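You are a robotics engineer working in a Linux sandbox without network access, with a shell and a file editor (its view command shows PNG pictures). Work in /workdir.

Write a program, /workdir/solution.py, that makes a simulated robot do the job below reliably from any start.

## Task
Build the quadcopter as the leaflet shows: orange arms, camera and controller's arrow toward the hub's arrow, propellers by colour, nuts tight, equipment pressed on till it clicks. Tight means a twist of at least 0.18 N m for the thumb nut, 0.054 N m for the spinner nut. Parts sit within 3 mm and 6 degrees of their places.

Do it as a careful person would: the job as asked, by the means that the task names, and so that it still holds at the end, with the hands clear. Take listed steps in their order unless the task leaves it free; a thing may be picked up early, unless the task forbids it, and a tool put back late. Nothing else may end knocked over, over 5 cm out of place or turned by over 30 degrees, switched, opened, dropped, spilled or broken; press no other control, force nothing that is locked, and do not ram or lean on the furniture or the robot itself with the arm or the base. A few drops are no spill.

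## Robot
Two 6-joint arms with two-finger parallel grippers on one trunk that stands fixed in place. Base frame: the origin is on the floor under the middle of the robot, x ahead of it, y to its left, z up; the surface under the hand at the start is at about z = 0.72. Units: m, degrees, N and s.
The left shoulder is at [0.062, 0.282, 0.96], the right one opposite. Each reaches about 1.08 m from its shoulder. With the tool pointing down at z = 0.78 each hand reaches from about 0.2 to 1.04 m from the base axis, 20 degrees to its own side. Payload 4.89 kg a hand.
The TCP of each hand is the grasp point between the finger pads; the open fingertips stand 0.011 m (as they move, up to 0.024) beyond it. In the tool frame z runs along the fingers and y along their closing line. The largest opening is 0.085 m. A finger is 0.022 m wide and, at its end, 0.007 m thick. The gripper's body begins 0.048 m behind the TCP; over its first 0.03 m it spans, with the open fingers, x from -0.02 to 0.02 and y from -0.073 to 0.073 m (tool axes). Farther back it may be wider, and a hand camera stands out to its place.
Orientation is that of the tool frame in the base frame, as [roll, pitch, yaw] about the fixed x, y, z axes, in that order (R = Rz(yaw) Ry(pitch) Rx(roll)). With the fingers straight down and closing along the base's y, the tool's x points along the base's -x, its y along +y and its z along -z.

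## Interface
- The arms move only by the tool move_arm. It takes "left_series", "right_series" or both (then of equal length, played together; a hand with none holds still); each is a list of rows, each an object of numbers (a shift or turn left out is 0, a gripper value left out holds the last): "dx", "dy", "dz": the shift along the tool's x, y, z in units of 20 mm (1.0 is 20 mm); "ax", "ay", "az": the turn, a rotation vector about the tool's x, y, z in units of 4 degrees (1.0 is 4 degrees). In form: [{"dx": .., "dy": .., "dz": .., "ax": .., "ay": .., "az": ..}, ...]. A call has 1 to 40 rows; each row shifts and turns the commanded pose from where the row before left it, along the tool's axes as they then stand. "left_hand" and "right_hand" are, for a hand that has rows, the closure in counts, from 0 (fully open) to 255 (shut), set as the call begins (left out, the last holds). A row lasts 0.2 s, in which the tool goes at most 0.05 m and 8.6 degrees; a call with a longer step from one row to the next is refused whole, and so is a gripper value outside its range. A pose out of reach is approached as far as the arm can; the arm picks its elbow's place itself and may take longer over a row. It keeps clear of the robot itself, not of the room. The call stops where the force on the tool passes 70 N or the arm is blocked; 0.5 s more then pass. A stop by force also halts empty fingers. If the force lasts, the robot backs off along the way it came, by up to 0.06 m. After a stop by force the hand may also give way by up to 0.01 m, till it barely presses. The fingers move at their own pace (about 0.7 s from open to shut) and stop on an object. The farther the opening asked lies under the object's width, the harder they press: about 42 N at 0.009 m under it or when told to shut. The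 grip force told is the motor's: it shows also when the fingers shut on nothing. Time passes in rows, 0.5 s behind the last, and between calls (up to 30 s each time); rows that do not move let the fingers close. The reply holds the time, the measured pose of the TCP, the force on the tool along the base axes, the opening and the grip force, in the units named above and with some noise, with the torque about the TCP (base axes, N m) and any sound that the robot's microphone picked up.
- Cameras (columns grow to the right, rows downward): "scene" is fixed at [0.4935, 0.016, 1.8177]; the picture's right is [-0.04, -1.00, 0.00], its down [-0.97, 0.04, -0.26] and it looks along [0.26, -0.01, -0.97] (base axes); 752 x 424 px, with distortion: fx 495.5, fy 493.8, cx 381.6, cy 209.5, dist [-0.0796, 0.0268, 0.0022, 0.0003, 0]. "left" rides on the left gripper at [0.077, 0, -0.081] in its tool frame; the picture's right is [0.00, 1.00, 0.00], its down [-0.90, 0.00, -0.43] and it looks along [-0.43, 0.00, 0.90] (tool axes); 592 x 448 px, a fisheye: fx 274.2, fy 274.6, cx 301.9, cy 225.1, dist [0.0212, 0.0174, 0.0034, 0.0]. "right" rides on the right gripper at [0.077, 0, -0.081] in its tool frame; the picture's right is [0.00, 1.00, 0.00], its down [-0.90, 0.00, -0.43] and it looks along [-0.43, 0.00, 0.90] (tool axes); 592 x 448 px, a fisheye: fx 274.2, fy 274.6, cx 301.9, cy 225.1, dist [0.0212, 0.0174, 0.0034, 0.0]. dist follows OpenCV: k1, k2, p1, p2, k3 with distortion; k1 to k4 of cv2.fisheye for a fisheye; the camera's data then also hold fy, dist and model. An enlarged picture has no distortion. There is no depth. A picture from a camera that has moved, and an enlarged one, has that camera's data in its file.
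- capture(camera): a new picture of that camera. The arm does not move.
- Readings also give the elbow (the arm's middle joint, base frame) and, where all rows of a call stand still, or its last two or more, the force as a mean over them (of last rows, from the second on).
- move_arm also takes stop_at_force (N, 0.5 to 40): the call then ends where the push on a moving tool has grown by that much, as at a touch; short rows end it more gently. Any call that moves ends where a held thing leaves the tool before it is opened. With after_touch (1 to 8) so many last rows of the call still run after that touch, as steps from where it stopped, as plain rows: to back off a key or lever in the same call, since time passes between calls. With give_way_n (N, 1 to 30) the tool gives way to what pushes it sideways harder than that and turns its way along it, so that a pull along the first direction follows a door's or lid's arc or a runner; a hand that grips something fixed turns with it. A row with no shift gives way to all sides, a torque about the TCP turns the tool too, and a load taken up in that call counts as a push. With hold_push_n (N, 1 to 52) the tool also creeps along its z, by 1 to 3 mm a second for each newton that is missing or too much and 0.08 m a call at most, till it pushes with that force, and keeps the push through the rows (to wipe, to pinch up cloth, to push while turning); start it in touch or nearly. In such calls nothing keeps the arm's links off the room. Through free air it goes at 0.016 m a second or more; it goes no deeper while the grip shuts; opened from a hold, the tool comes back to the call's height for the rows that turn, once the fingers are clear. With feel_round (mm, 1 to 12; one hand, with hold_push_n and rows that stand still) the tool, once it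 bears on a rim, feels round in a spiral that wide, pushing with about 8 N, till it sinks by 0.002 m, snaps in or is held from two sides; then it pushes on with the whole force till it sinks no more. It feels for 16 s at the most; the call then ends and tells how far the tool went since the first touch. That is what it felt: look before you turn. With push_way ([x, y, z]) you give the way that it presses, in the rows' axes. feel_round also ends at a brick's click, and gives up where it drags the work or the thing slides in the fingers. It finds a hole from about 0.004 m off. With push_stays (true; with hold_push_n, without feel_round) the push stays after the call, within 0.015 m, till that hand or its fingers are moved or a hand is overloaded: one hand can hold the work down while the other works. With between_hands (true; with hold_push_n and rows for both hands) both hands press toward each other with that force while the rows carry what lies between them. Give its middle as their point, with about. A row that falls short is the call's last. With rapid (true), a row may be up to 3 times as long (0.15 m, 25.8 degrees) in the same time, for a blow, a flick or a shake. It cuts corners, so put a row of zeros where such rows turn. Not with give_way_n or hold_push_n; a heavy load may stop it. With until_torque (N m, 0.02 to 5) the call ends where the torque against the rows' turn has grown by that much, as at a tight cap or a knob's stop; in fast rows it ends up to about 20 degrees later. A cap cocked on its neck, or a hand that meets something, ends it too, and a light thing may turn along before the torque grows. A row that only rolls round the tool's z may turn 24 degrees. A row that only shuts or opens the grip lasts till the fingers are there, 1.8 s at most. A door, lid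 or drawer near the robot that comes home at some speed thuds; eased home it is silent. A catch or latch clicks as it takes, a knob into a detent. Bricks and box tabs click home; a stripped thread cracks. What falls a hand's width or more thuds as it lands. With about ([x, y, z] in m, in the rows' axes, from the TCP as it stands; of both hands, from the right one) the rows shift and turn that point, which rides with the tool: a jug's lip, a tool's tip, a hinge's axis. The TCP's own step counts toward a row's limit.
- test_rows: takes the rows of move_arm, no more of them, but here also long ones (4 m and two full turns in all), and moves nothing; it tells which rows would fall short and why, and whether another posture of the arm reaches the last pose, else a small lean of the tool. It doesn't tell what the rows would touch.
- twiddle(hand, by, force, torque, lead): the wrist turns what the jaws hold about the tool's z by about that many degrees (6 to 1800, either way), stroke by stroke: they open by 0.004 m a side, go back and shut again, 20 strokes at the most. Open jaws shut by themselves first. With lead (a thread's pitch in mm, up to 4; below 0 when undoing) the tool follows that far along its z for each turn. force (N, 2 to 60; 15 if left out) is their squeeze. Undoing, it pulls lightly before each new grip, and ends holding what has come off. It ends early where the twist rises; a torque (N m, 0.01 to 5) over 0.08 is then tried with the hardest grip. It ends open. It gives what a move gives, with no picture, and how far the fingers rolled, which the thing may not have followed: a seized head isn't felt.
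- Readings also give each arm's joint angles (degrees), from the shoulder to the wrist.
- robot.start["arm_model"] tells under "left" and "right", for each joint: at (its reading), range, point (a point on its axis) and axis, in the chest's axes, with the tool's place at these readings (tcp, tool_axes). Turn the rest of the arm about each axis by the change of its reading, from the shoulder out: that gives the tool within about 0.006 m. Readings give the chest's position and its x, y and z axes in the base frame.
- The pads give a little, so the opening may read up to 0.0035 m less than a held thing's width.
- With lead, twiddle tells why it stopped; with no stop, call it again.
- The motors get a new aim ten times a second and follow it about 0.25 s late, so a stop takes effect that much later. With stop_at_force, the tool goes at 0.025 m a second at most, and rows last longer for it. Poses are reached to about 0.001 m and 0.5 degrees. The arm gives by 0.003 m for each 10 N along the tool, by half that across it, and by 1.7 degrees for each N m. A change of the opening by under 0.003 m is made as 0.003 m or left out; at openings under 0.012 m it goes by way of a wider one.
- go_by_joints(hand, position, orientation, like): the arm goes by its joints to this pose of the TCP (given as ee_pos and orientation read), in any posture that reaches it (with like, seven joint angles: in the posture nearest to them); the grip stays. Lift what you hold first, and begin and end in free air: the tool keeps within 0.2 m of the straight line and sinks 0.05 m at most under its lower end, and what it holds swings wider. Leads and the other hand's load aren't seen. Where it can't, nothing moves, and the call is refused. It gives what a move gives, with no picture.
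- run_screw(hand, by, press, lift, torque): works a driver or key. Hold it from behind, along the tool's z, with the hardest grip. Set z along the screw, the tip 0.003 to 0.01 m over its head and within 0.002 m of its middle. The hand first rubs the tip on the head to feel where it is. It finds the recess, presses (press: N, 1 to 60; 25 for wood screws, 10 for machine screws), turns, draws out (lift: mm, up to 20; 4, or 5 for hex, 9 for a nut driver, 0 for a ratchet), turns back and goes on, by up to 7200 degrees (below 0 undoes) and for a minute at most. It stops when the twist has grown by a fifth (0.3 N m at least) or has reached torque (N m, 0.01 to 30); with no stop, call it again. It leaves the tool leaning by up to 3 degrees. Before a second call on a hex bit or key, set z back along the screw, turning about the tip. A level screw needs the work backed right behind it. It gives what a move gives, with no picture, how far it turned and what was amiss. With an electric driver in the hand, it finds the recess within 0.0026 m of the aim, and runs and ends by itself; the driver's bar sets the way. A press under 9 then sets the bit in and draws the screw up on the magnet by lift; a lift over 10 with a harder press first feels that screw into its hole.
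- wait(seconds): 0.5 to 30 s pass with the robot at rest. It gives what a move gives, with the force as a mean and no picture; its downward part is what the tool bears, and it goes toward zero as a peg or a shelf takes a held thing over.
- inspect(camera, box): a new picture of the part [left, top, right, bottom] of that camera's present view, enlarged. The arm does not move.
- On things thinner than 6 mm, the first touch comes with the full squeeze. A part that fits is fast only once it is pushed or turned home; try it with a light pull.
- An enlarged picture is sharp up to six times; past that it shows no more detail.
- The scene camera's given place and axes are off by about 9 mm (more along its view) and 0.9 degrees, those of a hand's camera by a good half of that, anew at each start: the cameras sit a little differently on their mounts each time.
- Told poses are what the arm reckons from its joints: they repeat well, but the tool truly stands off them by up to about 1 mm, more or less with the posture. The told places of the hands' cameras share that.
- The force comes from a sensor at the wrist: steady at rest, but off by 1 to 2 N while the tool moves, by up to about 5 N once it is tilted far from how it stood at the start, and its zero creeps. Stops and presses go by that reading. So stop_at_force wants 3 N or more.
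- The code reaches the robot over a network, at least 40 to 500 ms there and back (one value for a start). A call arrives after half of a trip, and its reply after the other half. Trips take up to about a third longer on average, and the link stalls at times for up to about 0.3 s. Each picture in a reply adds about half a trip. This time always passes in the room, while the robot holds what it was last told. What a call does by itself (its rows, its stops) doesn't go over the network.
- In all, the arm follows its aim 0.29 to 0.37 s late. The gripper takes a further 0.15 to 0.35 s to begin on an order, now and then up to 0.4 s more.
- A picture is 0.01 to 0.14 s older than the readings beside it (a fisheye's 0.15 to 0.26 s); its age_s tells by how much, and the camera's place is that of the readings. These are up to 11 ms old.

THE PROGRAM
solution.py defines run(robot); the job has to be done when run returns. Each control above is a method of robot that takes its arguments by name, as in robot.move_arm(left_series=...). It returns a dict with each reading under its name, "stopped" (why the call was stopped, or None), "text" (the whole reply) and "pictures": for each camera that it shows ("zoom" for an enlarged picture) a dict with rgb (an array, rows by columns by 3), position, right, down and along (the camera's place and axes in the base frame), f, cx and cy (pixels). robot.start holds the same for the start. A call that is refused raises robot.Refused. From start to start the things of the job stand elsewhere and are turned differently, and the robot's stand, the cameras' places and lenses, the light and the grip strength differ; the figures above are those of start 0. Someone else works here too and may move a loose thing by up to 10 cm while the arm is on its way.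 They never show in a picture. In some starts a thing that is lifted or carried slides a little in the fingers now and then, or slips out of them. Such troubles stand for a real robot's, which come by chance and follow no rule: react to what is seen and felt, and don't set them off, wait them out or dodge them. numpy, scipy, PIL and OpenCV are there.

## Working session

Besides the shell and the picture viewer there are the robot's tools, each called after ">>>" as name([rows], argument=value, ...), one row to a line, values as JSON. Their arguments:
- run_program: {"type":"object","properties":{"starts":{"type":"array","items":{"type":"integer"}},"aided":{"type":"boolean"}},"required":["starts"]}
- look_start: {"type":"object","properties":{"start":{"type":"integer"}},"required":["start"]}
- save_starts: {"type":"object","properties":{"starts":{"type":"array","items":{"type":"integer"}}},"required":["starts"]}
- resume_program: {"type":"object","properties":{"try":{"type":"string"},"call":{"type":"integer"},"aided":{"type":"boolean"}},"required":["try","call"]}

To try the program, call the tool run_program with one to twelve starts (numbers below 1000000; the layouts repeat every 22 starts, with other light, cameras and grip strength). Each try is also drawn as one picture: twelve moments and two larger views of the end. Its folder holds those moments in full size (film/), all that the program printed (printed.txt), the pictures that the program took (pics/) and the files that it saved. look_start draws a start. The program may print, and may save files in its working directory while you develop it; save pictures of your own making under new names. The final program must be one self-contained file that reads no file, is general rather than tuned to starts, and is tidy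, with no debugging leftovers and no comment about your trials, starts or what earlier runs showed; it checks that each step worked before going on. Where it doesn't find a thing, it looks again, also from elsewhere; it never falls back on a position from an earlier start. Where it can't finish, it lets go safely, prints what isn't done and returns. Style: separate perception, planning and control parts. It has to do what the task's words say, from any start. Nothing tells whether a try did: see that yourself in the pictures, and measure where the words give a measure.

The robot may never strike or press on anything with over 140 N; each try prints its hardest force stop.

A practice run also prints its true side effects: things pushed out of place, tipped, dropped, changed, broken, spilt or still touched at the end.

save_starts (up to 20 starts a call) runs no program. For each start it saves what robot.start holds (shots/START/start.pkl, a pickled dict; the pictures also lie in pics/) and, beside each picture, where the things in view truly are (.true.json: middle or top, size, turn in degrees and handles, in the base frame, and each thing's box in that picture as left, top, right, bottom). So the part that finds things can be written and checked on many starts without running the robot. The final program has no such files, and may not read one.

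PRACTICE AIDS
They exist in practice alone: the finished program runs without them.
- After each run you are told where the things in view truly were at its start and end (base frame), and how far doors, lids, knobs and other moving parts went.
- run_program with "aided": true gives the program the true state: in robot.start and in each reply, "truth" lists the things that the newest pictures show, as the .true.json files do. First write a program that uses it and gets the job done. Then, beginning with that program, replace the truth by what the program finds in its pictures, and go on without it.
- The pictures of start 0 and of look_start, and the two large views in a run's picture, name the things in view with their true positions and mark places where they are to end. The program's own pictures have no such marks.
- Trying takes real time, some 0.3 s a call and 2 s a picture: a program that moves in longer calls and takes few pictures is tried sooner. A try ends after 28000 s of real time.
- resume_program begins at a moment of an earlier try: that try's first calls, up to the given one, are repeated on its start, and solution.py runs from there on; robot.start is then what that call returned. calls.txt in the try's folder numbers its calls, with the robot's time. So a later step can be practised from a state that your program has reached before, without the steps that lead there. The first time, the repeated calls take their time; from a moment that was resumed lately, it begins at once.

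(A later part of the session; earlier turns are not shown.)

```bash
cd /workdir; cat src/g_hand.py
```

```text
# ======================================================================================
# Control: one hand with its camera
# ======================================================================================

HIGH = TABLE + 0.16


class Setback(Exception):
    """Something did not go as planned.  lost: what is known of the bench no longer holds."""

    def __init__(self, what, lost=False):
        super().__init__(what)
        self.lost = lost


@dataclasses.dataclass
class Hold:
    """A held thing, its pose in the tool frame, and its width between the pads."""
    thing: Thing
    pose: np.ndarray
    width: float


class Hand:
    def __init__(self, robot, side):
        self.robot, self.side, self.linkage = robot, side, Linkage(robot.start, side)
        self.home = shift(0.45, 0.42 if side == 'left' else -0.42, 1.0) @ DOWN
        self.lens = View(robot.start['pictures'][side], np.eye(4), np.eye(4))
        self.mount, self.hold = CAMERA_MOUNT, None
        self.read(robot.start)

    def read(self, reply):
        def value(name):
            return np.array(reply[f'{self.side}_{name}'], float)

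        self.pose = pose(Rotation.from_euler('xyz', value('orientation'), degrees=True).as_matrix(), value('ee_pos'))
        self.force, self.torque, self.joints = value('ft_force'), value('ft_torque'), np.delete(value('joint angles'), 2)
        self.opening, self.stopped, self.text = float(value('width')), reply['stopped'], reply['text']

    def play(self, rows, opening=None, **options):
        if opening is not None and not self.hold:
            options[f'{self.side}_hand'] = int(np.clip(round(255 * (1 - opening / WIDEST)), 0, 255))
        for k in range(0, len(rows), 40):
            self.read(self.robot.move_arm(**{f'{self.side}_series': rows[k:k + 40]}, **options))
            if self.hold and self.opening < 0.45 * self.hold.width:
                name, self.hold = self.hold.thing.kind.name, None
                raise Setback(f'the {name} slipped out of the fingers', lost=True)
            if self.stopped:
                break

    def rows(self, goals, step):
        """Rows that lead in straight legs from the present pose through the goals."""
        rows, at = [], self.pose
        for goal in goals:
            gap = inverse(at) @ goal
            count = int(np.ceil(max(length(gap[:3, 3]) / step, length(rotation_vector(gap)) / 8, 1e-6)))
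            poses = [between(at, goal, k / count) for k in range(count + 1)]
            for A, B in zip(poses, poses[1:]):
                values = np.r_[(inverse(A) @ B)[:3, 3] / 0.02, rotation_vector(inverse(A) @ B) / 4]
                rows.append(dict(zip(('dx', 'dy', 'dz', 'ax', 'ay', 'az'), map(float, values))))
            at = goal
        return rows + [{}] * 2

    def is_at(self, goal):
        return is_near(self.pose, goal, 4 * MM, 3)

    def move(self, *goals, step=45 * MM, opening=None):
        self.play(self.rows(goals, step), opening)
        if not self.stopped and not self.is_at(goals[-1]) and is_near(self.pose, goals[-1], 15 * MM, 5):
            self.play(self.rows(goals[-1:], 5 * MM))
        if self.stopped or not self.is_at(goals[-1]):
            raise Setback(f'the {self.side} hand did not get where it should', lost=bool(self.stopped))

    def follow(self, path, opening=None):
        """Runs along a path of close poses: in long rows where it is straight, in short ones at its ends."""
        kept = [self.pose]
        for k, (T, following) in enumerate(zip(path, path[1:])):
            gap = inverse(kept[-1]) @ following
            bend = angle_between(T[:3, 3] - kept[-1][:3, 3], following[:3, 3] - T[:3, 3])
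            if not 1 < k < len(path) - 4 or bend > 10 or length(gap[:3, 3]) > 45 * MM or length(rotation_vector(gap)) > 8:
                kept.append(T)
        self.move(*kept[1:], path[-1], opening=opening)

    def feel(self, goal, step=2 * MM, force=5):
        """Moves toward a pose until it touches something.  Gives how far short of it the hand stopped."""
        self.play(self.rows([goal], step), stop_at_force=force)
        return length(self.pose[:3, 3] - goal[:3, 3])

    def lower(self, goal):
        """Goes down onto a pose and a little beyond, until it touches.  Gives the height over the pose."""
        self.feel(shift(0, 0, -4 * MM) @ goal)
        return self.pose[2, 3] - goal[2, 3]

    def press(self, limit):
        """Pushes along the fingers till a click is heard or a force is reached, then eases off.  Tells of the click."""
        start, rest, pushed, clicked = self.pose, self.force, 0.0, False
        while not clicked and (rest - self.force) @ start[:3, 2] < limit and pushed < (limit / 2 + 3) * MM:
            self.play([dict(dz=MM / 0.02), {}, {}])
            pushed += MM
            clicked = any(line.startswith('heard') and ('snap' in line or 'click' in line) for line in self.text.splitlines())
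        self.play([dict(dz=((inverse(start) @ self.pose)[2, 3] - pushed) / 0.02), {}])
        return clicked

    def twiddle(self, degrees, thread):
        """Turns what is between the jaws until it is tight.  Gives how far it was turned."""
        self.read(self.robot.twiddle(hand=self.side, by=degrees, force=15, torque=thread.torque,
                                     lead=thread.pitch * np.sign(degrees)))
        return next((abs(float(line.split(':')[1])) for line in self.text.splitlines() if line.startswith('fingers rolled')), 0)

    def set_fingers(self, opening):
        self.play([{}] * 4, opening)

    def release(self):
        width, self.hold = self.hold.width, None
        self.set_fingers(width + RELEASE_OPENING)

    def back_off(self):
        self.move(backed(self.pose, 20 * MM), backed(self.pose, LOOK_BACK), step=15 * MM)

    def retreat(self):
        """Goes up and clear of the bench, without relying on what is known of it."""
        if self.pose[2, 3] < HIGH - 5 * MM:
            self.set_fingers(self.opening + RELEASE_OPENING)
            out = self.pose if self.hold else backed(self.pose, 25 * MM)
            self.play(self.rows([out, shift(0, 0, HIGH - out[2, 3]) @ out], 15 * MM))

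    @property
    def body(self):
        return finger_shape(round(self.opening / MM)), self.pose

    def view(self, reply):
        return View(next(iter(reply['pictures'].values())), self.pose, self.mount, [self.body])

    def look_round(self):
        return self.view(self.robot.capture(camera=self.side))

    def look_at(self, centres, radius):
        """An enlarged picture that holds balls of a radius round some points."""
        centres = carry(inverse(self.pose @ self.mount), np.reshape(centres, (-1, 3)))
        pixels = self.lens.project(np.vstack([centres + radius * way for way in (X, -X, Y, -Y)]))
        middle = np.clip((pixels.min(0) + pixels.max(0)) / 2, 60, self.lens.size - 60)
        half = np.clip(np.ptp(pixels, axis=0).max() / 2, 30, 190)
        box = np.r_[np.maximum(middle - half, 0), np.minimum(middle + half, self.lens.size)]
        return self.view(self.robot.inspect(camera=self.side, box=[int(edge) for edge in box]))
```

```bash
cd /workdir; cat src/dd_bench.py src/bb_kinds.py
```

```text
# ======================================================================================
# Perception: what is known of the bench
# ======================================================================================

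SEEN, ALIKE, WELL_ALIKE = 0.17, 0.14, 0.3


@dataclasses.dataclass(eq=False)
class Thing:
    """One part.

    step is set once it is built in.  examined: its pose comes from close pictures, or it was felt to be fast.
    astray: it lies on or against other things.
    """
    kind: Kind
    pose: np.ndarray
    step: Step = None
    examined: bool = False
    astray: bool = False

    @property
    def body(self):
        return self.kind.shape, self.pose

    @property
    def middle(self):
        return carry(self.pose, self.kind.shape.middle)


def joined(things):
    """Some things as one shape, in the frame of the first."""
    if len(things) == 1:
        return things[0].kind.shape
    return Shape([solid.moved(inverse(things[0].pose) @ thing.pose) for thing in things for solid in thing.kind.shape.solids])


class Bench:
    """The table, the leaflet, the wooden rests and the parts.  built lists the parts of the build, the hub first."""

    def __init__(self):
        self.table = self.leaflet = self.leftovers = None
        self.built, self.loose, self.mistaken = [], [], []

    def part(self, step):
        return next((thing for thing in self.built if thing.step is step), None)

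    def bodies(self, *without):
        return [(LEAFLET, self.leaflet)] + [thing.body for thing in self.built + self.loose if thing not in without]

    def build_in(self, thing, step):
        self.loose.remove(thing)
        self.built.append(thing)
        self.mistaken, thing.step = [], step

    def take_stock(self, views):
        """Finds everything anew in pictures of the whole table.  Tells whether the leaflet and the build were found."""
        chart = Chart(views)
        leaflet = find_leaflet(chart)
        if leaflet is None:
            return False
        chart.cover(LEAFLET, leaflet)
        if self.built and not self.find_build(chart):
            return False
        self.loose, self.table, self.leaflet = [], chart.table, leaflet
        kinds = [step.kind for step in STEPS if not self.part(step)]
        for kind in sorted(kinds, key=lambda kind: -len(kind.shape.from_above(np.eye(4), CELL)[0])):
            T = find(chart, kind, [place for other, place in self.mistaken if other is kind])
            if T is not None:
                chart.cover(kind.shape, T)
                self.loose.append(Thing(kind, T))
            elif self.built:
                self.find_stray(chart, kind)
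        self.leftovers = chart.leftovers()
        for thing in self.loose:
            if thing.kind is DECK and thing.middle[2] > TABLE + 14 * MM:
                self.leftovers = np.maximum(self.leftovers, footprint(*thing.body) * 0.1 * MM)
        return True

    def find_stray(self, chart, kind):
        """Looks on and round the build for a part that is not on the open table."""
        middle = self.built[0].middle
        T, fit = locate(nearest_views(chart.views, middle, 4), kind, middle, 0.19, chart.covered)
        if fit > ALIKE:
            chart.cover(kind.shape, T)
            self.loose.append(Thing(kind, T, astray=True))

    def study(self, views, thing):
        """Finds how a loose part lies from close pictures; a part that is not there is struck off."""
        kind, others = thing.kind, self.bodies(thing)
        T, likes = identify(views, kind, thing.pose, others)
        if likes.min() < WELL_ALIKE or thing.astray:
            free, fit = locate(views, kind, thing.middle, kind.shape.radius + 15 * MM, others)
            if fit > 1.5 * ALIKE:
                T, likes = max((T, likes), identify(views, kind, free, others), key=lambda found: found[1].mean())
                if fit > 1.3 * likes.mean():
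                    return self.learn(thing, free, astray=True)
        if likes.min() > ALIKE:
            return self.learn(thing, T, astray=False)
        self.loose.remove(thing)
        self.mistaken.append((kind, thing.middle))

    def learn(self, thing, T, astray):
        """Notes a part's exact pose.  The wood that the deck rests on is no higher than its underside."""
        thing.pose, thing.examined, thing.astray = T, True, astray
        if thing.kind is DECK and tilt_of(T) < 30:
            near = grown(footprint(*thing.body), 22 * MM)
            under = T[2, 3] - TABLE - (cell_points(near)[:, :2] - T[:2, 3]) @ T[:2, 2] / T[2, 2]
            self.leftovers[near] = np.minimum(self.leftovers[near], np.maximum(under - 0.5 * MM, 0.1 * MM))

    def find_build(self, chart):
        """Looks for the build where it was, else all over the table.  Tells whether it was found."""
        shape, T = joined(self.built), self.built[0].pose
        slack = (3 * MM, 3 * MM, 0.4 * MM, 0.1, 0.1, 3)

        def follow(P):
            for reach in (12 * MM, 5 * MM):
                P, fit = track(nearest_views(chart.views, P[:3, 3]), shape, P, slack, chart.covered, reach, reach / 0.002)
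            return P, fit

        found, fit = follow(T)
        if fit < 2 * SEEN:
            places = sorted(guesses(chart, Kind('build', shape, 1, [], 0), ()), key=lambda guess: -guess[0])
            tries = [follow(P) for _, P in places if tilt_of(P) < 5]
            found, fit = max(tries + [(found, fit)], key=lambda found: found[1])
        if fit > 2 * SEEN:
            self.correct(self.built, found @ inverse(T))
            chart.cover(shape, found)
        return fit > 2 * SEEN

    @staticmethod
    def correct(things, motion):
        for thing in things:
            thing.pose = motion @ thing.pose

    def sight_anchors(self, views, step, covers, reach):
        """Corrects the build's pose by the parts that show where a step's seat is.  Tells whether they are there.

        covers: bodies that may hide them.  The deck hides its carrier, so for it the arms stand in.
        """
        earlier = [thing for thing in self.built if thing.step is not step]
        anchors = earlier if step.kind is DECK else [self.part(step.carrier)]
        T, on_arm = anchors[0].pose, anchors[0].kind in (ORANGE_ARM, BLACK_ARM)
        others = covers + [thing.body for thing in earlier if thing not in anchors]
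        found, fit = track(views, joined(anchors), T, (2 * MM, 2 * MM, 0.4 * MM, 0.1, 0.1, 2), others, reach, reach / 0.002)
        if fit > SEEN:
            riders = [thing for thing in self.built if not on_arm or step.carrier in (thing.step, thing.step.carrier)]
            self.correct(riders, found @ inverse(T))
        return fit > SEEN

    def sits(self, views, thing):
        """Tells whether pictures show a built-in part on its seat, and corrects its pose."""
        kind, step, others = thing.kind, thing.step, self.bodies(thing)
        seats = self.part(step.carrier).pose @ step.seat @ np.array(kind.twins())
        seat = min(seats, key=lambda seat: angle_between(seat[:3, 0], thing.pose[:3, 0]))
        spins = step.carrier.kind in (ORANGE_ARM, BLACK_ARM)
        if spins:
            seat = hunt(views, kind.shape, seat, shifted(seat, 0, 1, yaws=range(-90, 90, 2)), others, MM)[0]
        T, fit = track(views, kind.shape, seat, (2 * MM, 2 * MM, 0.4 * MM, 0.4, 0.4, 4), others, 3 * MM, 6)
        if fit > SEEN and is_near(T, seat, 2.5 * MM, 5 if kind.fold and not spins else 180):
            thing.pose = T
            return True
        return False


# ======================================================================================
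# The job: kinds of parts, how each is taken, and the leaflet's steps
# ======================================================================================

TABLE = 0.72
ROUND = range(0, 360, 15)


@dataclasses.dataclass
class Pinch:
    """A line on a part that the pads close on.  The frame's z runs along it and its y across the jaws.

    aside: how far from the pads' middles it may lie.
    """
    frame: np.ndarray
    half: float
    width: float
    seat_depths: tuple = ()
    rank: float = 2.0
    aside: float = 6 * MM


def pinches(width, low, high, bearings=(0, 180), x=0.0, tips=(), rank=0.0, aside=6.0):
    """Pinches on an upright line; the hand's camera lies toward the bearing.

    tips: the heights of the fingertips at which the part can be put on, best first.  rank: a cost for taking it there.
    """
    middle = (low + high) / 2
    return [Pinch(shift(x * MM, 0, middle * MM) @ turn(Z, b), (high - low) / 2 * MM, width * MM,
                  tuple((middle - tip) * MM for tip in tips), rank, aside * MM) for b in bearings]


def end_pinches(height, half):
    """Pinches from a part's underside to its top."""
    return [Pinch(shift(0, 0, height / 2 * MM) @ turn(Y, b) @ turn(X, 90), half * MM, height * MM) for b in (0, 180)]


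@dataclasses.dataclass
class Thread:
    """pitch: in millimetres.  travel: from the first touch to the seat.  torque: what it is tightened with."""
    pitch: float
    travel: float
    torque: float


@dataclasses.dataclass(eq=False)
class Kind:
    """A kind of part.

    fold: how many turns about z look alike (0: round).  hover: the gap over the seat for aiming.
    focus: the radius of what is looked at for that.  lean: how far the hand may lean as it puts the part on.
    propped: poses on the wooden rests.
    """
    name: str
    shape: Shape
    fold: int
    pinches: list
    hover: float
    focus: float = 30 * MM
    lean: float = 0.0
    snaps: bool = False
    thread: Thread = None
    propped: tuple = ()

    def rests(self):
        """The ways it can lie on the table, each centred on the origin; the most upright comes first."""
        points = self.shape.points
        planes = ConvexHull(points - self.shape.centroid).equations
        downs, heights = planes[:, :3], -planes[:, 3]
        stable = ((downs * heights[:, None]) @ downs.T - heights).max(1) < 1e-5
        stable &= (heights < 1.8 * heights.min() + 2 * MM) | (downs[:, 2] < -0.97)
        kept = []
        for down in downs[stable][np.argsort(heights[stable])]:
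            down = down if self.fold else np.array([length(down[:2]), 0, down[2]])
            twins = [carry(turn(Z, 360 * k / max(self.fold, 1)), down) for k in range(max(self.fold, 1))]
            if all(angle_between(twin, other) > 25 for twin in twins for other in kept):
                kept.append(down)
        turns = [swing(down, -Z) for down in sorted(kept, key=lambda down: down[2])]
        return [shift(*-carry(R, self.shape.middle)[:2], -carry(R, points)[:, 2].min()) @ R for R in turns]

    def twins(self):
        return [turn(Z, a) for a in (np.arange(self.fold) * 360 / self.fold if self.fold else ROUND)]


def arm_kind(name, colour):
    beam = [pinch for rank, x in enumerate((62, 68, 52))
            for pinch in pinches(18, 19, 29, (180,), x, (14, 18, 22), rank) + pinches(18, 19, 29, (0,), x, rank=rank)]
    return Kind(name, arm_shape(colour), 1, beam + pinches(25.8, 33, 47, ROUND, 97, rank=3), 13 * MM, 50 * MM,
                lean=30, propped=(shift(-50.5 * MM, 0, 0),))


def deck_kind():
    holds = pinches(5.8, 6, 14, ROUND[::2], -98, rank=5, aside=0)
    for x, inward, rank in ((-64, 0, 0), (64, 180, 0), (-76, 0, 1), (78, 180, 1)):
        holds += pinches(48, 0, 4.1, (inward,), x, (-1, 0.4, 1.4), rank, aside=10.5)
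        holds += pinches(48, 0, 4.1, (inward + 180,), x, rank=rank, aside=10.5)
    on_holder = (shift(7 * MM, 0, 12 * MM),) + tuple(shift(7 * MM, 0, 11 * MM) @ turn(Y, a) for a in (-6, 6))
    return Kind('top deck', deck_shape(), 1, holds, 22 * MM, 80 * MM, lean=40, propped=on_holder)


def propeller_kind(colour, twist):
    return Kind(f'{colour} propeller', propeller_shape(colour, twist), 2, pinches(14.8, 0, 10.9, tips=(1.5,)), 24 * MM)


HUB = Kind('hub', hub_shape(), 1, pinches(5.8, 31, 45, ROUND, tips=(30, 34)), 10 * MM, 65 * MM, lean=30)
ORANGE_ARM, BLACK_ARM, DECK = arm_kind('orange arm', 'orange'), arm_kind('black arm', 'dark'), deck_kind()
THUMB_NUT = Kind('thumb nut', thumb_nut_shape(), 0, pinches(25.5, 0, 12, ROUND, tips=(5,)) + end_pinches(12.8, 10),
                 16 * MM, thread=Thread(1.0, 5.7 * MM, 0.25))
CAMERA = Kind('camera', camera_shape(), 1, pinches(22, 0, 20, tips=(6,)) + pinches(28.8, 7, 18, (90, 270), 5.4)
              + end_pinches(21.8, 8), 7 * MM, snaps=True)
BATTERY = Kind('battery', battery_shape(), 2, pinches(30, 0, 20, tips=(6,)) + pinches(56, 0, 20, (90, 270))
               + end_pinches(21.8, 13), 7 * MM, 40 * MM, snaps=True)
CONTROLLER = Kind('controller', controller_shape(), 1, pinches(28, 0, 13, tips=(4.5,)) + pinches(28, 0, 13, (90, 270))
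                  + end_pinches(14.8, 12), 7 * MM, snaps=True)
CANOPY = Kind('canopy', canopy_shape(), 2, pinches(43.8, 0, 20, tips=(5,)), 20 * MM, 55 * MM, snaps=True)
MAST = Kind('mast', mast_shape(), 0, pinches(31, 39.8, 48.7, ROUND, tips=(38,)) + pinches(20.6, 0, 13.7, ROUND, rank=2)
            + end_pinches(51.9, 9), 15 * MM, snaps=True)
GREEN_PROPELLER, WHITE_PROPELLER = propeller_kind('green', -0.3), propeller_kind('white', 0.3)
SPINNER = Kind('spinner nut', spinner_shape(), 0, pinches(18, 0, 11, ROUND, tips=(2,)) + end_pinches(21.8, 3),
               12 * MM, thread=Thread(0.8, 4.85 * MM, 0.11))


@dataclasses.dataclass(eq=False)
class Step:
    """One part's place in the frame of the part that carries it; number is the leaflet's."""
    number: int
    kind: Kind
    carrier: 'Step' = None
    seat: np.ndarray = dataclasses.field(default_factory=pose)

    @property
    def on_hub(self):
        return self.carrier.on_hub @ self.seat if self.carrier else self.seat


def leaflet_steps():
    hub = Step(1, HUB)
    arms = [Step(2, ORANGE_ARM if abs(a) < 90 else BLACK_ARM, hub, turn(Z, a) @ shift(28 * MM, 0, 0))
            for a in (45, -135, -45, 135)]
    deck = Step(3, DECK, hub, shift(0, 0, 29 * MM))
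    on_deck = [Step(number, kind, deck, shift(x * MM, 0, 4.1 * MM)) for number, kind, x in (
        (4, THUMB_NUT, 0), (5, CAMERA, 81), (5, BATTERY, -52.5), (5, CONTROLLER, 44), (6, CANOPY, 23), (7, MAST, -98))]
    propellers = [Step(8, kind, arm, shift(97 * MM, 0, 51.1 * MM) @ turn(Z, 90))
                  for arm, kind in zip(arms, 2 * [GREEN_PROPELLER] + 2 * [WHITE_PROPELLER])]
    spinners = [Step(9, SPINNER, arm, shift(97 * MM, 0, 62 * MM)) for arm in arms]
    return [hub, *arms, deck, *on_deck, *propellers, *spinners]


STEPS = leaflet_steps()
```

```bash
cd /workdir; cat src/f_plan.py
```

```text
# ======================================================================================
# Planning: free space and paths
# ======================================================================================

def thinned(points, spacing):
    return points[np.unique(np.floor(points / spacing), axis=0, return_index=True)[1]]


def underside(shape, spacing):
    """Points on a shape's edges and on its faces that look along z."""
    over = turn(X, 180)
    return thinned(np.vstack([shape.wire, carry(over, shape.from_above(over, spacing)[0])]), spacing)


@functools.cache
def hand_points(*openings):
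    """Points of the fingertips and of the rest of the hand, in the tool frame, for openings in millimetres."""
    fingers = [finger_shape(opening).solids for opening in openings]
    tips = [underside(Shape(solids[k:k + 2]), 4 * MM) for solids in fingers for k in (1, 4)]
    bulk = underside(Shape(fingers[0][::3] + wrist_solids()), 10 * MM)
    return np.vstack([points[(points[:, 2] > points[:, 2].max() - 9 * MM) | (np.arange(len(points)) % 3 == 0)]
                      for points in tips]), bulk


@functools.cache
def load_points(kind):
    return thinned(np.vstack([kind.shape.wire, kind.shape.from_above(np.eye(4), 4 * MM)[0]]), 6 * MM)


class Terrain:
    """The height of all that stands on the table, widened by three margins."""

    def __init__(self, bodies, leftovers):
        self.height = np.array(leftovers, np.float32)
        for shape, T in bodies:
            points = shape.from_above(T, CELL)[0]
            np.maximum.at(self.height, cell_of(points), points[:, 2] - TABLE)
        self.near, self.wide = (cv2.dilate(self.height, disc(margin)) for margin in (2 * MM, 10 * MM))
        self.far = cv2.dilate(self.height, np.ones((51, 51), np.uint8))

    @staticmethod
    def gaps(height, poses, points):
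        placed = points @ poses[:, :3, :3].transpose(0, 2, 1) + poses[:, None, :3, 3]
        return (placed[..., 2] - TABLE - height[cell_of(placed)]).min(1)

    def postures(self, linkage, tools):
        """Joint angles, and the spare to the joints' limits: below zero also where a link would hit something."""
        joints, spare, links = linkage.solve(tools)
        camera = tools[:, :3, :3] @ CAMERA_MOUNT[:3, 3] + tools[:, :3, 3]
        free = (links[..., 2] - TABLE - self.far[cell_of(links)]).min(1) > 70 * MM
        free &= np.linalg.norm(links[:, 2:4] - camera[:, None], axis=2).min(1) > 95 * MM
        for point in linkage.keep_off:
            free &= np.linalg.norm(np.concatenate([links, camera[:, None]], 1) - point, axis=2).min(1) > 0.19
        return joints, np.where(free, spare, -1.0)

    def room(self, tools, *openings):
        """How much lower each tool pose could be before fingers or hand come too near to something."""
        tips, bulk = hand_points(*(round(opening / MM) for opening in openings))
        return np.minimum(self.gaps(self.near, tools, tips) - 1.1 * MM, self.gaps(self.wide, tools, bulk) - 3 * MM)


def leg(A, B, spin_by):
    """Poses from A to B: the tool's lean changes evenly, while it spins about the vertical by an angle."""
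    count = 1 + int(max(length(B[:3, 3] - A[:3, 3]) / 0.015, abs(spin_by) / 7, angle_between(A[:3, 2], B[:3, 2]) / 5))
    shares = np.linspace(0, 1, count + 1)[1:, None]
    leans = [rotation_vector(swing(-Z, T[:3, 2])) for T in (A, B)]
    turns = (Rotation.from_rotvec(leans[0] + shares * (leans[1] - leans[0]), degrees=True)
             * Rotation.from_rotvec((spin_of(A) + shares * spin_by) * Z, degrees=True))
    poses = np.tile(np.eye(4), (count, 1, 1))
    poses[:, :3, :3], poses[:, :3, 3] = turns.as_matrix() @ DOWN[:3, :3], A[:3, 3] + shares * (B[:3, 3] - A[:3, 3])
    return poses


def spin_of(T):
    """A tool's turn about the vertical, once its lean is taken away."""
    return bearing((swing(T[:3, 2], -Z) @ T @ inverse(DOWN))[:3, 0])


def plan_path(linkage, terrain, A, B, opening, load=np.zeros((0, 3))):
    """Tool poses from A to B that keep hand, load and arm clear and within reach; None if none is found."""
    points = np.vstack([*hand_points(round(opening / MM)), load])
    joints = linkage.solve([A, B])[0]
    spin_by = wrap(spin_of(B) - spin_of(A))
    spin_by += 360 * np.round(((joints[1] - joints[0])[::5] @ np.sign(linkage.axes[::5, 2]) - spin_by) / 360)
    ends = terrain.gaps(terrain.wide, np.array([A, B]), points)
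    least_spare = min(terrain.postures(linkage, np.array([A, B]))[1].min(), 2) - 2
    detours = sorted(itertools.product((0, 0.02, 0.045, 0.07, 0.1, 0.15, 0.22), (0, 0.04, 0.1, 0.2), (0, 1)), key=sum)
    for rise, pull, straighten in detours:
        stops = [A]
        for T in (A, B):
            above = shift(0, 0, max(min(A[2, 3], B[2, 3]) + rise - T[2, 3], rise / 4)) @ T
            inward = shift(pull * unit(np.r_[linkage.points[0, :2] - T[:2, 3], 0])) @ above
            inward = about(inward[:3, 3], swing(T[:3, 2], -Z)) @ inward if straighten else inward
            stops += [between(T, above, 0.3 if pull else 1), inward][::1 if T is A else -1]
        stops.append(B)
        path = np.concatenate([leg(P, Q, spin_by * (k == 2)) for k, (P, Q) in enumerate(zip(stops, stops[1:]))])
        along, spare = terrain.postures(linkage, path)
        from_ends = np.linalg.norm(path[:, None, :3, 3] - [A[:3, 3], B[:3, 3]], axis=2)
        needed = np.minimum((ends + 0.4 * from_ends).min(1), 22 * MM) - MM
        if (spare.min() >= least_spare and abs(np.diff(along, axis=0)).max() < 40
                and (terrain.gaps(terrain.wide, path, points) >= needed).all()):
            return path
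    return None


def strain(joints, spare):
    """A cost for postures near the arm's limits."""
    return 0.15 * np.maximum(14 - spare, 0) + (joints[:, 5] / 170) ** 2


def viewpoints(linkage, terrain, point, distance):
    """Tool poses from which the hand's camera can look at a point with the fingers open, and their costs."""
    toward = bearing(point - linkage.points[0])
    leans = [(0, 0)] + [(tilt, toward + side) for tilt in (16, 32, 46) for side in (0, -45, 45, -100, 100)]
    tools = np.array([shift(point) @ turn(Z, way) @ turn(Y, -tilt) @ turn(Z, spin_by - way) @ DOWN
                      @ shift(-carry(CAMERA_MOUNT, far * Z)) for far in (distance, distance + 0.06)
                      for tilt, way in leans for spin_by in range(0, 360, 30)])
    joints, spare = terrain.postures(linkage, tools)
    sights = point - (tools @ CAMERA_MOUNT)[:, :3, 3]
    slant = np.degrees(np.arccos(-unit(sights)[:, 2]))
    cost = strain(joints, spare) + (slant / 32) ** 2 + 15 * np.linalg.norm(sights, axis=1)
    good = (spare > 3) & (slant < 60) & (terrain.room(tools, WIDEST) > 20 * MM)
    lines = point - sights[:, None] * np.linspace(0.12, 1, 30)[:, None]
    good &= (lines[..., 2] > TABLE + terrain.near[cell_of(lines)]).all(1)
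    return tools[good], joints[good], cost[good]


def varied_views(linkage, terrain, point, distance, joints_now, count, turning):
    """Some viewpoints that are easy to reach one after the other and look from different sides, and their cost.

    turning: how much it matters that the hand is turned differently, too.
    """
    tools, joints, costs = viewpoints(linkage, terrain, point, distance)
    sights, chosen, total, alike = unit(point - (tools @ CAMERA_MOUNT)[:, :3, 3]), [], 0.0, np.zeros(len(tools))
    for _ in range(min(count, len(tools))):
        now = costs + alike + abs(joints - joints_now).max(1) / 150
        k = now.argmin()
        apart = np.linalg.norm(sights - sights[k], axis=1) / 0.6 + turning * np.linalg.norm(tools[:, :3, 0] - tools[k, :3, 0], axis=1)
        alike = np.maximum(alike, 6 * np.maximum(1 + turning - apart, 0))
        chosen, total, joints_now = chosen + [tools[k]], total + now[k], joints[k]
    return chosen, total if len(chosen) == count else np.inf


# ======================================================================================
# Planning: grips, and moving a part from one place to another
# ======================================================================================

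LOOK_BACK, LIFT, SPARE_OPENING, RELEASE_OPENING = 70 * MM, 30 * MM, 16 * MM, 9 * MM
OVER = pose(np.diag([1.0, -1.0, -1.0]))


@dataclasses.dataclass
class Transfer:
    """grip: the tool in the part's frame.  skew: how far the jaws are turned from square to the part."""
    side: str
    grip: np.ndarray
    width: float
    opening: float
    skew: float
    goal: np.ndarray

    def tool_for(self, T):
        tool = T @ self.grip
        return about(carry(tool, tip_reach(self.width) * Z), turn(Z, self.skew)) @ tool


def grips_for(thing, seating):
    """Tool poses in a part's frame that suit the way it lies, with their widths and costs."""
    kind, T, slant, found = thing.kind, thing.pose, 0.72 if thing.astray else 0.27, []
    for pinch in kind.pinches:
        if abs((T @ pinch.frame)[2, 1]) > slant or (seating and not pinch.seat_depths):
            continue
        line = np.linspace(-pinch.half, pinch.half, 41)
        offsets, depths = (grid.ravel() for grid in (
            np.meshgrid([0.0], pinch.seat_depths) if seating else
            np.meshgrid(np.unique(np.linspace(-pinch.aside, pinch.aside, 5)),
                        np.arange(-12 * MM, pinch.half + 5 * MM, min(MM, pinch.half / 5)))))
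        for pitch in np.arange(-kind.lean, kind.lean + 1, 10) if seating else range(0, 360, 15):
            frame = pinch.frame @ turn(Y, pitch) @ OVER
            if (T @ frame)[2, 2] > -0.4:
                continue
            along, across = -np.cos(np.radians(pitch)) * line, -np.sin(np.radians(pitch)) * line
            covered = 2 * pinch.half * ((along <= depths[:, None]) & (abs(across - offsets[:, None]) <= 11 * MM)).mean(1)
            grips = np.tile(frame, (len(depths), 1, 1))
            grips[:, :3, 3] = carry(frame, np.c_[offsets, 0 * depths, depths - tip_reach(pinch.width)])
            cost = 4 * np.maximum(1 - covered / min(2 * pinch.half, 11 * MM), 0) + abs(offsets) / (8 * MM) + pinch.rank
            cost += 0.6 * np.arange(len(depths)) + abs(pitch) / 8 if seating else abs(depths - 0.6 * pinch.half) / (12 * MM)
            good = covered >= min(3.2 * MM, 1.2 * pinch.half)
            found.append((grips[good], np.full(good.sum(), pinch.width), cost[good]))
    return [np.concatenate(column) for column in zip(*found)] if found else None


def table_room(tools, widths):
    """How much lower each tool pose could be before the pads' corners come too near to the table."""
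    lowest = (tools[:, 2, 3] + tools[:, 2, 2] * tip_reach(widths) - abs(tools[:, 2, 0]) * PAD_WIDTH / 2
              - abs(tools[:, 2, 1]) * (widths / 2 + 15 * MM))
    return lowest - TABLE - 1.1 * MM


def straddles(shape, grip, width, opening):
    """Whether the hand can close on a part without meeting it anywhere but between the pads."""
    x, y, z = np.abs(carry(inverse(grip), shape.wire) - [0, 0, tip_reach(width)]).T
    behind = carry(inverse(grip), shape.wire)[:, 2] < tip_reach(width) + 0.3 * MM
    fingers = (x < np.where(z < 34 * MM, 12 * MM, 21 * MM)) & (y > width / 2 + MM)
    fingers &= y < opening / 2 + np.interp(z / MM, [4, 6, 34, 44], [9, 15, 16, 34]) * MM
    return not (behind & (fingers | ((z > 62 * MM) & (x < 24 * MM)) | (z > 98 * MM))).any()


def span(shape, grip, width):
    """The least opening at which the fingers pass a part on their way to a grip."""
    x, y, z = carry(inverse(grip), shape.wire).T
    return max(2 * abs(y[(abs(x) < 12 * MM) & (z < tip_reach(width))]).max(initial=0), width)


def lean_cost(tools):
    return (np.degrees(np.arccos(np.clip(-tools[:, 2, 2], -1, 1))) / 35) ** 2


def backed(tools, by):
    return tools @ shift(0, 0, -by)


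def picks(thing, linkage, terrain, grips, skew):
    """Which of the grips a hand can take a thing with where it lies, the tool's poses for them, and the costs."""
    poses, widths, costs = grips
    tools, tips = thing.pose @ poses, tip_reach(widths)[:, None]
    points = tools[:, :3, 3] + tools[:, :3, 2] * tips
    tools = turn(Z, skew) @ tools
    tools[:, :3, 3] = points - tools[:, :3, 2] * tips
    good = np.nonzero(table_room(tools, widths) > 0)[0]
    for stage in (tools, shift(0, 0, LIFT) @ tools, backed(tools, LOOK_BACK)):
        good = good[terrain.postures(linkage, stage[good])[1] > 0]
    costs = costs[good] + lean_cost(tools[good]) + strain(*terrain.postures(linkage, tools[good]))
    order = np.argsort(costs)
    return good[order], tools[good[order]], costs[order]


def transfers(thing, goals, goal_costs, linkages, terrain, seating, askew):
    """Ways to take a thing and set it at one of the goal poses, the easiest first.

    The terrain holds all but the thing itself.  seating: the goals are seats on the build, not on the table.
    askew: the part may be taken with the jaws not square to it.  Where the pads would touch the table, a long part
    may be let go just above it.
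    """
    grips = grips_for(thing, seating)
    ways = [(0, SPARE_OPENING), (0, 8 * MM)] + [(skew, 10 * MM) for skew in (15, -15, 28, -28, 38, -38) if askew]
    for skew, spare_opening in ways if grips else ():
        options = []
        for side, linkage in linkages.items():
            kept = 0
            for k, tool, cost in zip(*picks(thing, linkage, terrain, grips, skew)):
                grip, width = grips[0][k], grips[1][k]
                opening = spare_opening + (span(thing.kind.shape, inverse(thing.pose) @ tool, width) if skew else width)
                puts = goals @ grip
                raised = np.maximum(0.2 * MM - table_room(puts, width), 0)
                puts[:, 2, 3] += raised
                good = np.nonzero((raised < thing.kind.shape.radius / 16) & (puts[:, 2, 2] < -0.4))[0]
                if (not len(good) or opening > WIDEST or not straddles(thing.kind.shape, grip, width, opening)
                        or terrain.room(np.array([tool, backed(tool, 30 * MM)]), opening, width).min() < 0):
                    continue
                for stage in (puts, shift(0, 0, thing.kind.hover + LIFT) @ puts, backed(puts, LOOK_BACK)):
                    good = good[terrain.postures(linkage, stage[good])[1] > 1]
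                costs = (goal_costs + raised / MM + lean_cost(puts))[good] + strain(*terrain.postures(linkage, puts[good]))
                tight = terrain.gaps(terrain.wide, tool[None], hand_points(round(opening / MM))[0])[0] < 0
                for j in np.argsort(costs)[:40]:
                    if terrain.room(puts[good[j]][None], width + RELEASE_OPENING)[0] >= 0:
                        goal = puts[good[j]] @ inverse(grip)
                        options.append((cost + costs[j] + tight, Transfer(side, grip, width, opening, skew, goal)))
                        kept += 1
                        break
                if kept >= 25:
                    break
        yield from (transfer for _, transfer in sorted(options, key=lambda option: option[0]))


def free_spots(occupied, table, radius, near, count=10):
    """Places with free table round them, those near a point first, and their costs."""
    clear = np.minimum(distance_to(occupied) - radius, distance_to(~table) - radius + 15 * MM)
    clear[np.arange(CELLS[0]) % 5 > 0] = clear[:, np.arange(CELLS[1]) % 5 > 0] = 0
    spots, clear = cell_points(clear > 22 * MM, TABLE), clear[clear > 22 * MM]
    costs = (4 * np.linalg.norm(spots - near, axis=1) + 40 * np.maximum(70 * MM - clear, 0)
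             + 25 * np.maximum(np.linalg.norm(spots[:, :2], axis=1) - 0.74, 0))
    chosen = []
    while len(chosen) < count and np.isfinite(costs).any():
        chosen.append((spots[costs.argmin()], costs.min()))
        costs = np.where(np.linalg.norm(spots - chosen[-1][0], axis=1) < 60 * MM, np.inf, costs)
    return chosen


@functools.cache
def whole_shape():
    return Shape([solid.moved(step.on_hub) for step in STEPS for solid in step.kind.shape.solids])


def rank_sites(fixed, loose, table, linkages):
    """Where to build, best first: clear of what is fixed, with little to clear away, and all seats in reach."""
    outline = thinned(whole_shape().from_above(np.eye(4), CELL)[0] * [1, 1, 0], 12 * MM)[:, :2]
    feet = np.array([carry(step.on_hub, 97 * MM * X)[:2] for step in STEPS if step.number == 2])
    middles, yaws = np.mgrid[0.46:0.82:0.01, -0.24:0.25:0.02, :1].reshape(3, -1).T + TABLE * Z, np.arange(0, 360, 15)

    def least(distances, points):
        return np.stack([distances[cell_of(middles[:, None, :2] + points @ turn(Z, yaw)[:2, :2].T)].min(1)
                         for yaw in yaws], 1)

    costs = (4 * np.hypot(middles[:, 0] - 0.6, middles[:, 1]))[:, None] + 100 * (least(distance_to(fixed), outline) < 25 * MM)
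    costs += 1.5 * np.cos(np.radians(yaws)) ** 2
    edge = least(distance_to(~table), feet)
    costs += 100 * (edge < 20 * MM) + 20 * np.maximum(60 * MM - edge, 0)
    for thing in loose:
        gap = least(distance_to(footprint(*thing.body)), outline)
        costs += (gap < 30 * MM) * (3 if thing.kind.propped else 1.2) + 10 * np.clip(60 * MM - gap, 0, 30 * MM)
    tools = [np.array([step.on_hub @ twin @ step.kind.pinches[0].frame @ OVER @ shift(0, 0, -20 * MM)
                       for twin in step.kind.twins()[::5 if not step.kind.fold else 1]]) for step in STEPS]
    sites = []
    for i, j in zip(*np.unravel_index(np.argsort(costs, axis=None)[:150], costs.shape)):
        site = shift(middles[i]) @ turn(Z, yaws[j])
        spares = np.array([[linkage.solve(site @ options)[1].max() for linkage in linkages.values()] for options in tools])
        sites.append((costs[i, j] + 0.1 * np.clip(12 - spares, 0, 12).sum() + 50 * (spares.max(1) < 3).sum(), site))
    return [site for _, site in sorted(sites, key=lambda found: found[0])]


def resting_goals(thing, rests, spots, facing):
    """New poses for a part on free spots, and their costs.

    Upright, its front should have the bearing given as facing; else its top should point to a side, where the
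    hand can lean to stand it up.
    """
    goals, costs, fold = [], [], thing.kind.fold
    for rest in rests:
        upright = tilt_of(rest) < 15
        twins = [np.eye(4)] if upright else thing.kind.twins()[::1 if fold else 2]
        for (spot, cost), yaw, twin in itertools.product(spots if upright else spots[:4], ROUND[::1 if upright else 2], twins):
            goal = shift(spot) @ turn(Z, yaw) @ rest @ twin
            if not upright:
                cost += abs(abs(bearing(goal[:3, 2])) - 65) / 40
            elif fold and facing is not None:
                cost += abs(wrap(yaw - facing, 360 / fold)) / 60
            alike = angle_between(goal[:3, 2], thing.pose[:3, 2]) < 35 and (
                not (upright and fold) or abs(wrap(yaw - bearing(thing.pose[:3, 0]), 360 / fold)) < 35)
            goals.append(goal)
            costs.append(cost + 20 * (alike and length(spot[:2] - thing.middle[:2]) < 80 * MM))
    return np.array(goals), np.array(costs)


def first_workable(thing, options, linkages, terrain, homes):
    """The first of some transfers for which there are paths to the part and on to the goal; None if there is none."""
    for transfer in itertools.islice(options, 40):
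        linkage, tool = linkages[transfer.side], transfer.tool_for(thing.pose)
        above_goal = shift(0, 0, thing.kind.hover + LIFT) @ transfer.goal @ transfer.grip
        load = carry(inverse(transfer.grip), load_points(thing.kind))
        if (plan_path(linkage, terrain, homes[transfer.side], backed(tool, LOOK_BACK), transfer.opening) is not None
                and plan_path(linkage, terrain, shift(0, 0, LIFT) @ tool, above_goal, transfer.width, load) is not None):
            return transfer
    return None


# ======================================================================================
# Planning: a second hand holds the deck while the thumb nut is turned
# ======================================================================================

DECK_WIDTH, SWEEP = 48 * MM, range(-90, 91, 30)


def arm_balls(linkage, tools, opening):
    """Balls that cover a hand and its arm at some tool poses: rows of a centre and a radius."""
    points = thinned(np.vstack(hand_points(round(opening / MM))), 18 * MM)
    hand = np.vstack([carry(tool, points) for tool in tools])
    links = linkage.solve(tools)[2]
    links = np.linspace(links[:, :-1], links[:, 1:], 4).reshape(-1, 3)
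    return np.c_[np.vstack([hand, links]), np.repeat([6 * MM, 62 * MM], [len(hand), len(links)])]


def gap_between(balls, others):
    return (cdist(balls[:, :3], others[:, :3]) - balls[:, 3:] - others[:, 3]).min()


def plan_steadying(deck, on_nut, worker, helper, home, terrain):
    """The helper's grip in the deck's frame, and the worker's pose on the nut that leaves room for it; or None.

    worker and helper are the arms' linkages.  The terrain holds all but the deck and the nut.
    """
    grips = [turn(Z, end) @ shift(76 * MM, 0, -MM) @ turn(Y, lean) @ turn(Z, roll) @ OVER @ shift(0, 0, -tip_reach(DECK_WIDTH))
             for end in (0, 180) for lean, roll in ((30, 0), (38, 0), (45, 0), (50, 180), (58, 180))]
    opening, now, options = DECK_WIDTH + SPARE_OPENING, worker.solve(on_nut)[0][0, 5], []
    for grip in grips:
        tools = np.array([backed(deck @ grip, by) for by in (0, LOOK_BACK)])
        joints, spare = terrain.postures(helper, tools)
        path = plan_path(helper, terrain, home, tools[1], opening) if spare.min() > 3 else None
        if path is None or terrain.room(tools, opening, DECK_WIDTH).min() < 0:
            continue
        there, on_way = arm_balls(helper, tools, opening), arm_balls(helper, path[::3], WIDEST)
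        for roll in range(-180, 181, 30):
            sweep = np.array([on_nut @ turn(Z, roll + extra) for extra in SWEEP])
            turned, free = terrain.postures(worker, sweep)
            if free.min() > 2 and abs(abs(turned[:, 5].mean() - now) - abs(roll)) < 5:
                gap = min(gap_between(there, arm_balls(worker, sweep, 35 * MM)),
                          gap_between(on_way, arm_balls(worker, sweep[3:4], 35 * MM)) - 10 * MM)
                cost = strain(joints, spare).max() + strain(turned, free).max() + abs(roll) / 200 - min(gap, 35 * MM) / (5 * MM)
                options += [(cost, grip, sweep[3])] if gap > 8 * MM else []
    return min(options, key=lambda option: option[0])[1:] if options else None
```

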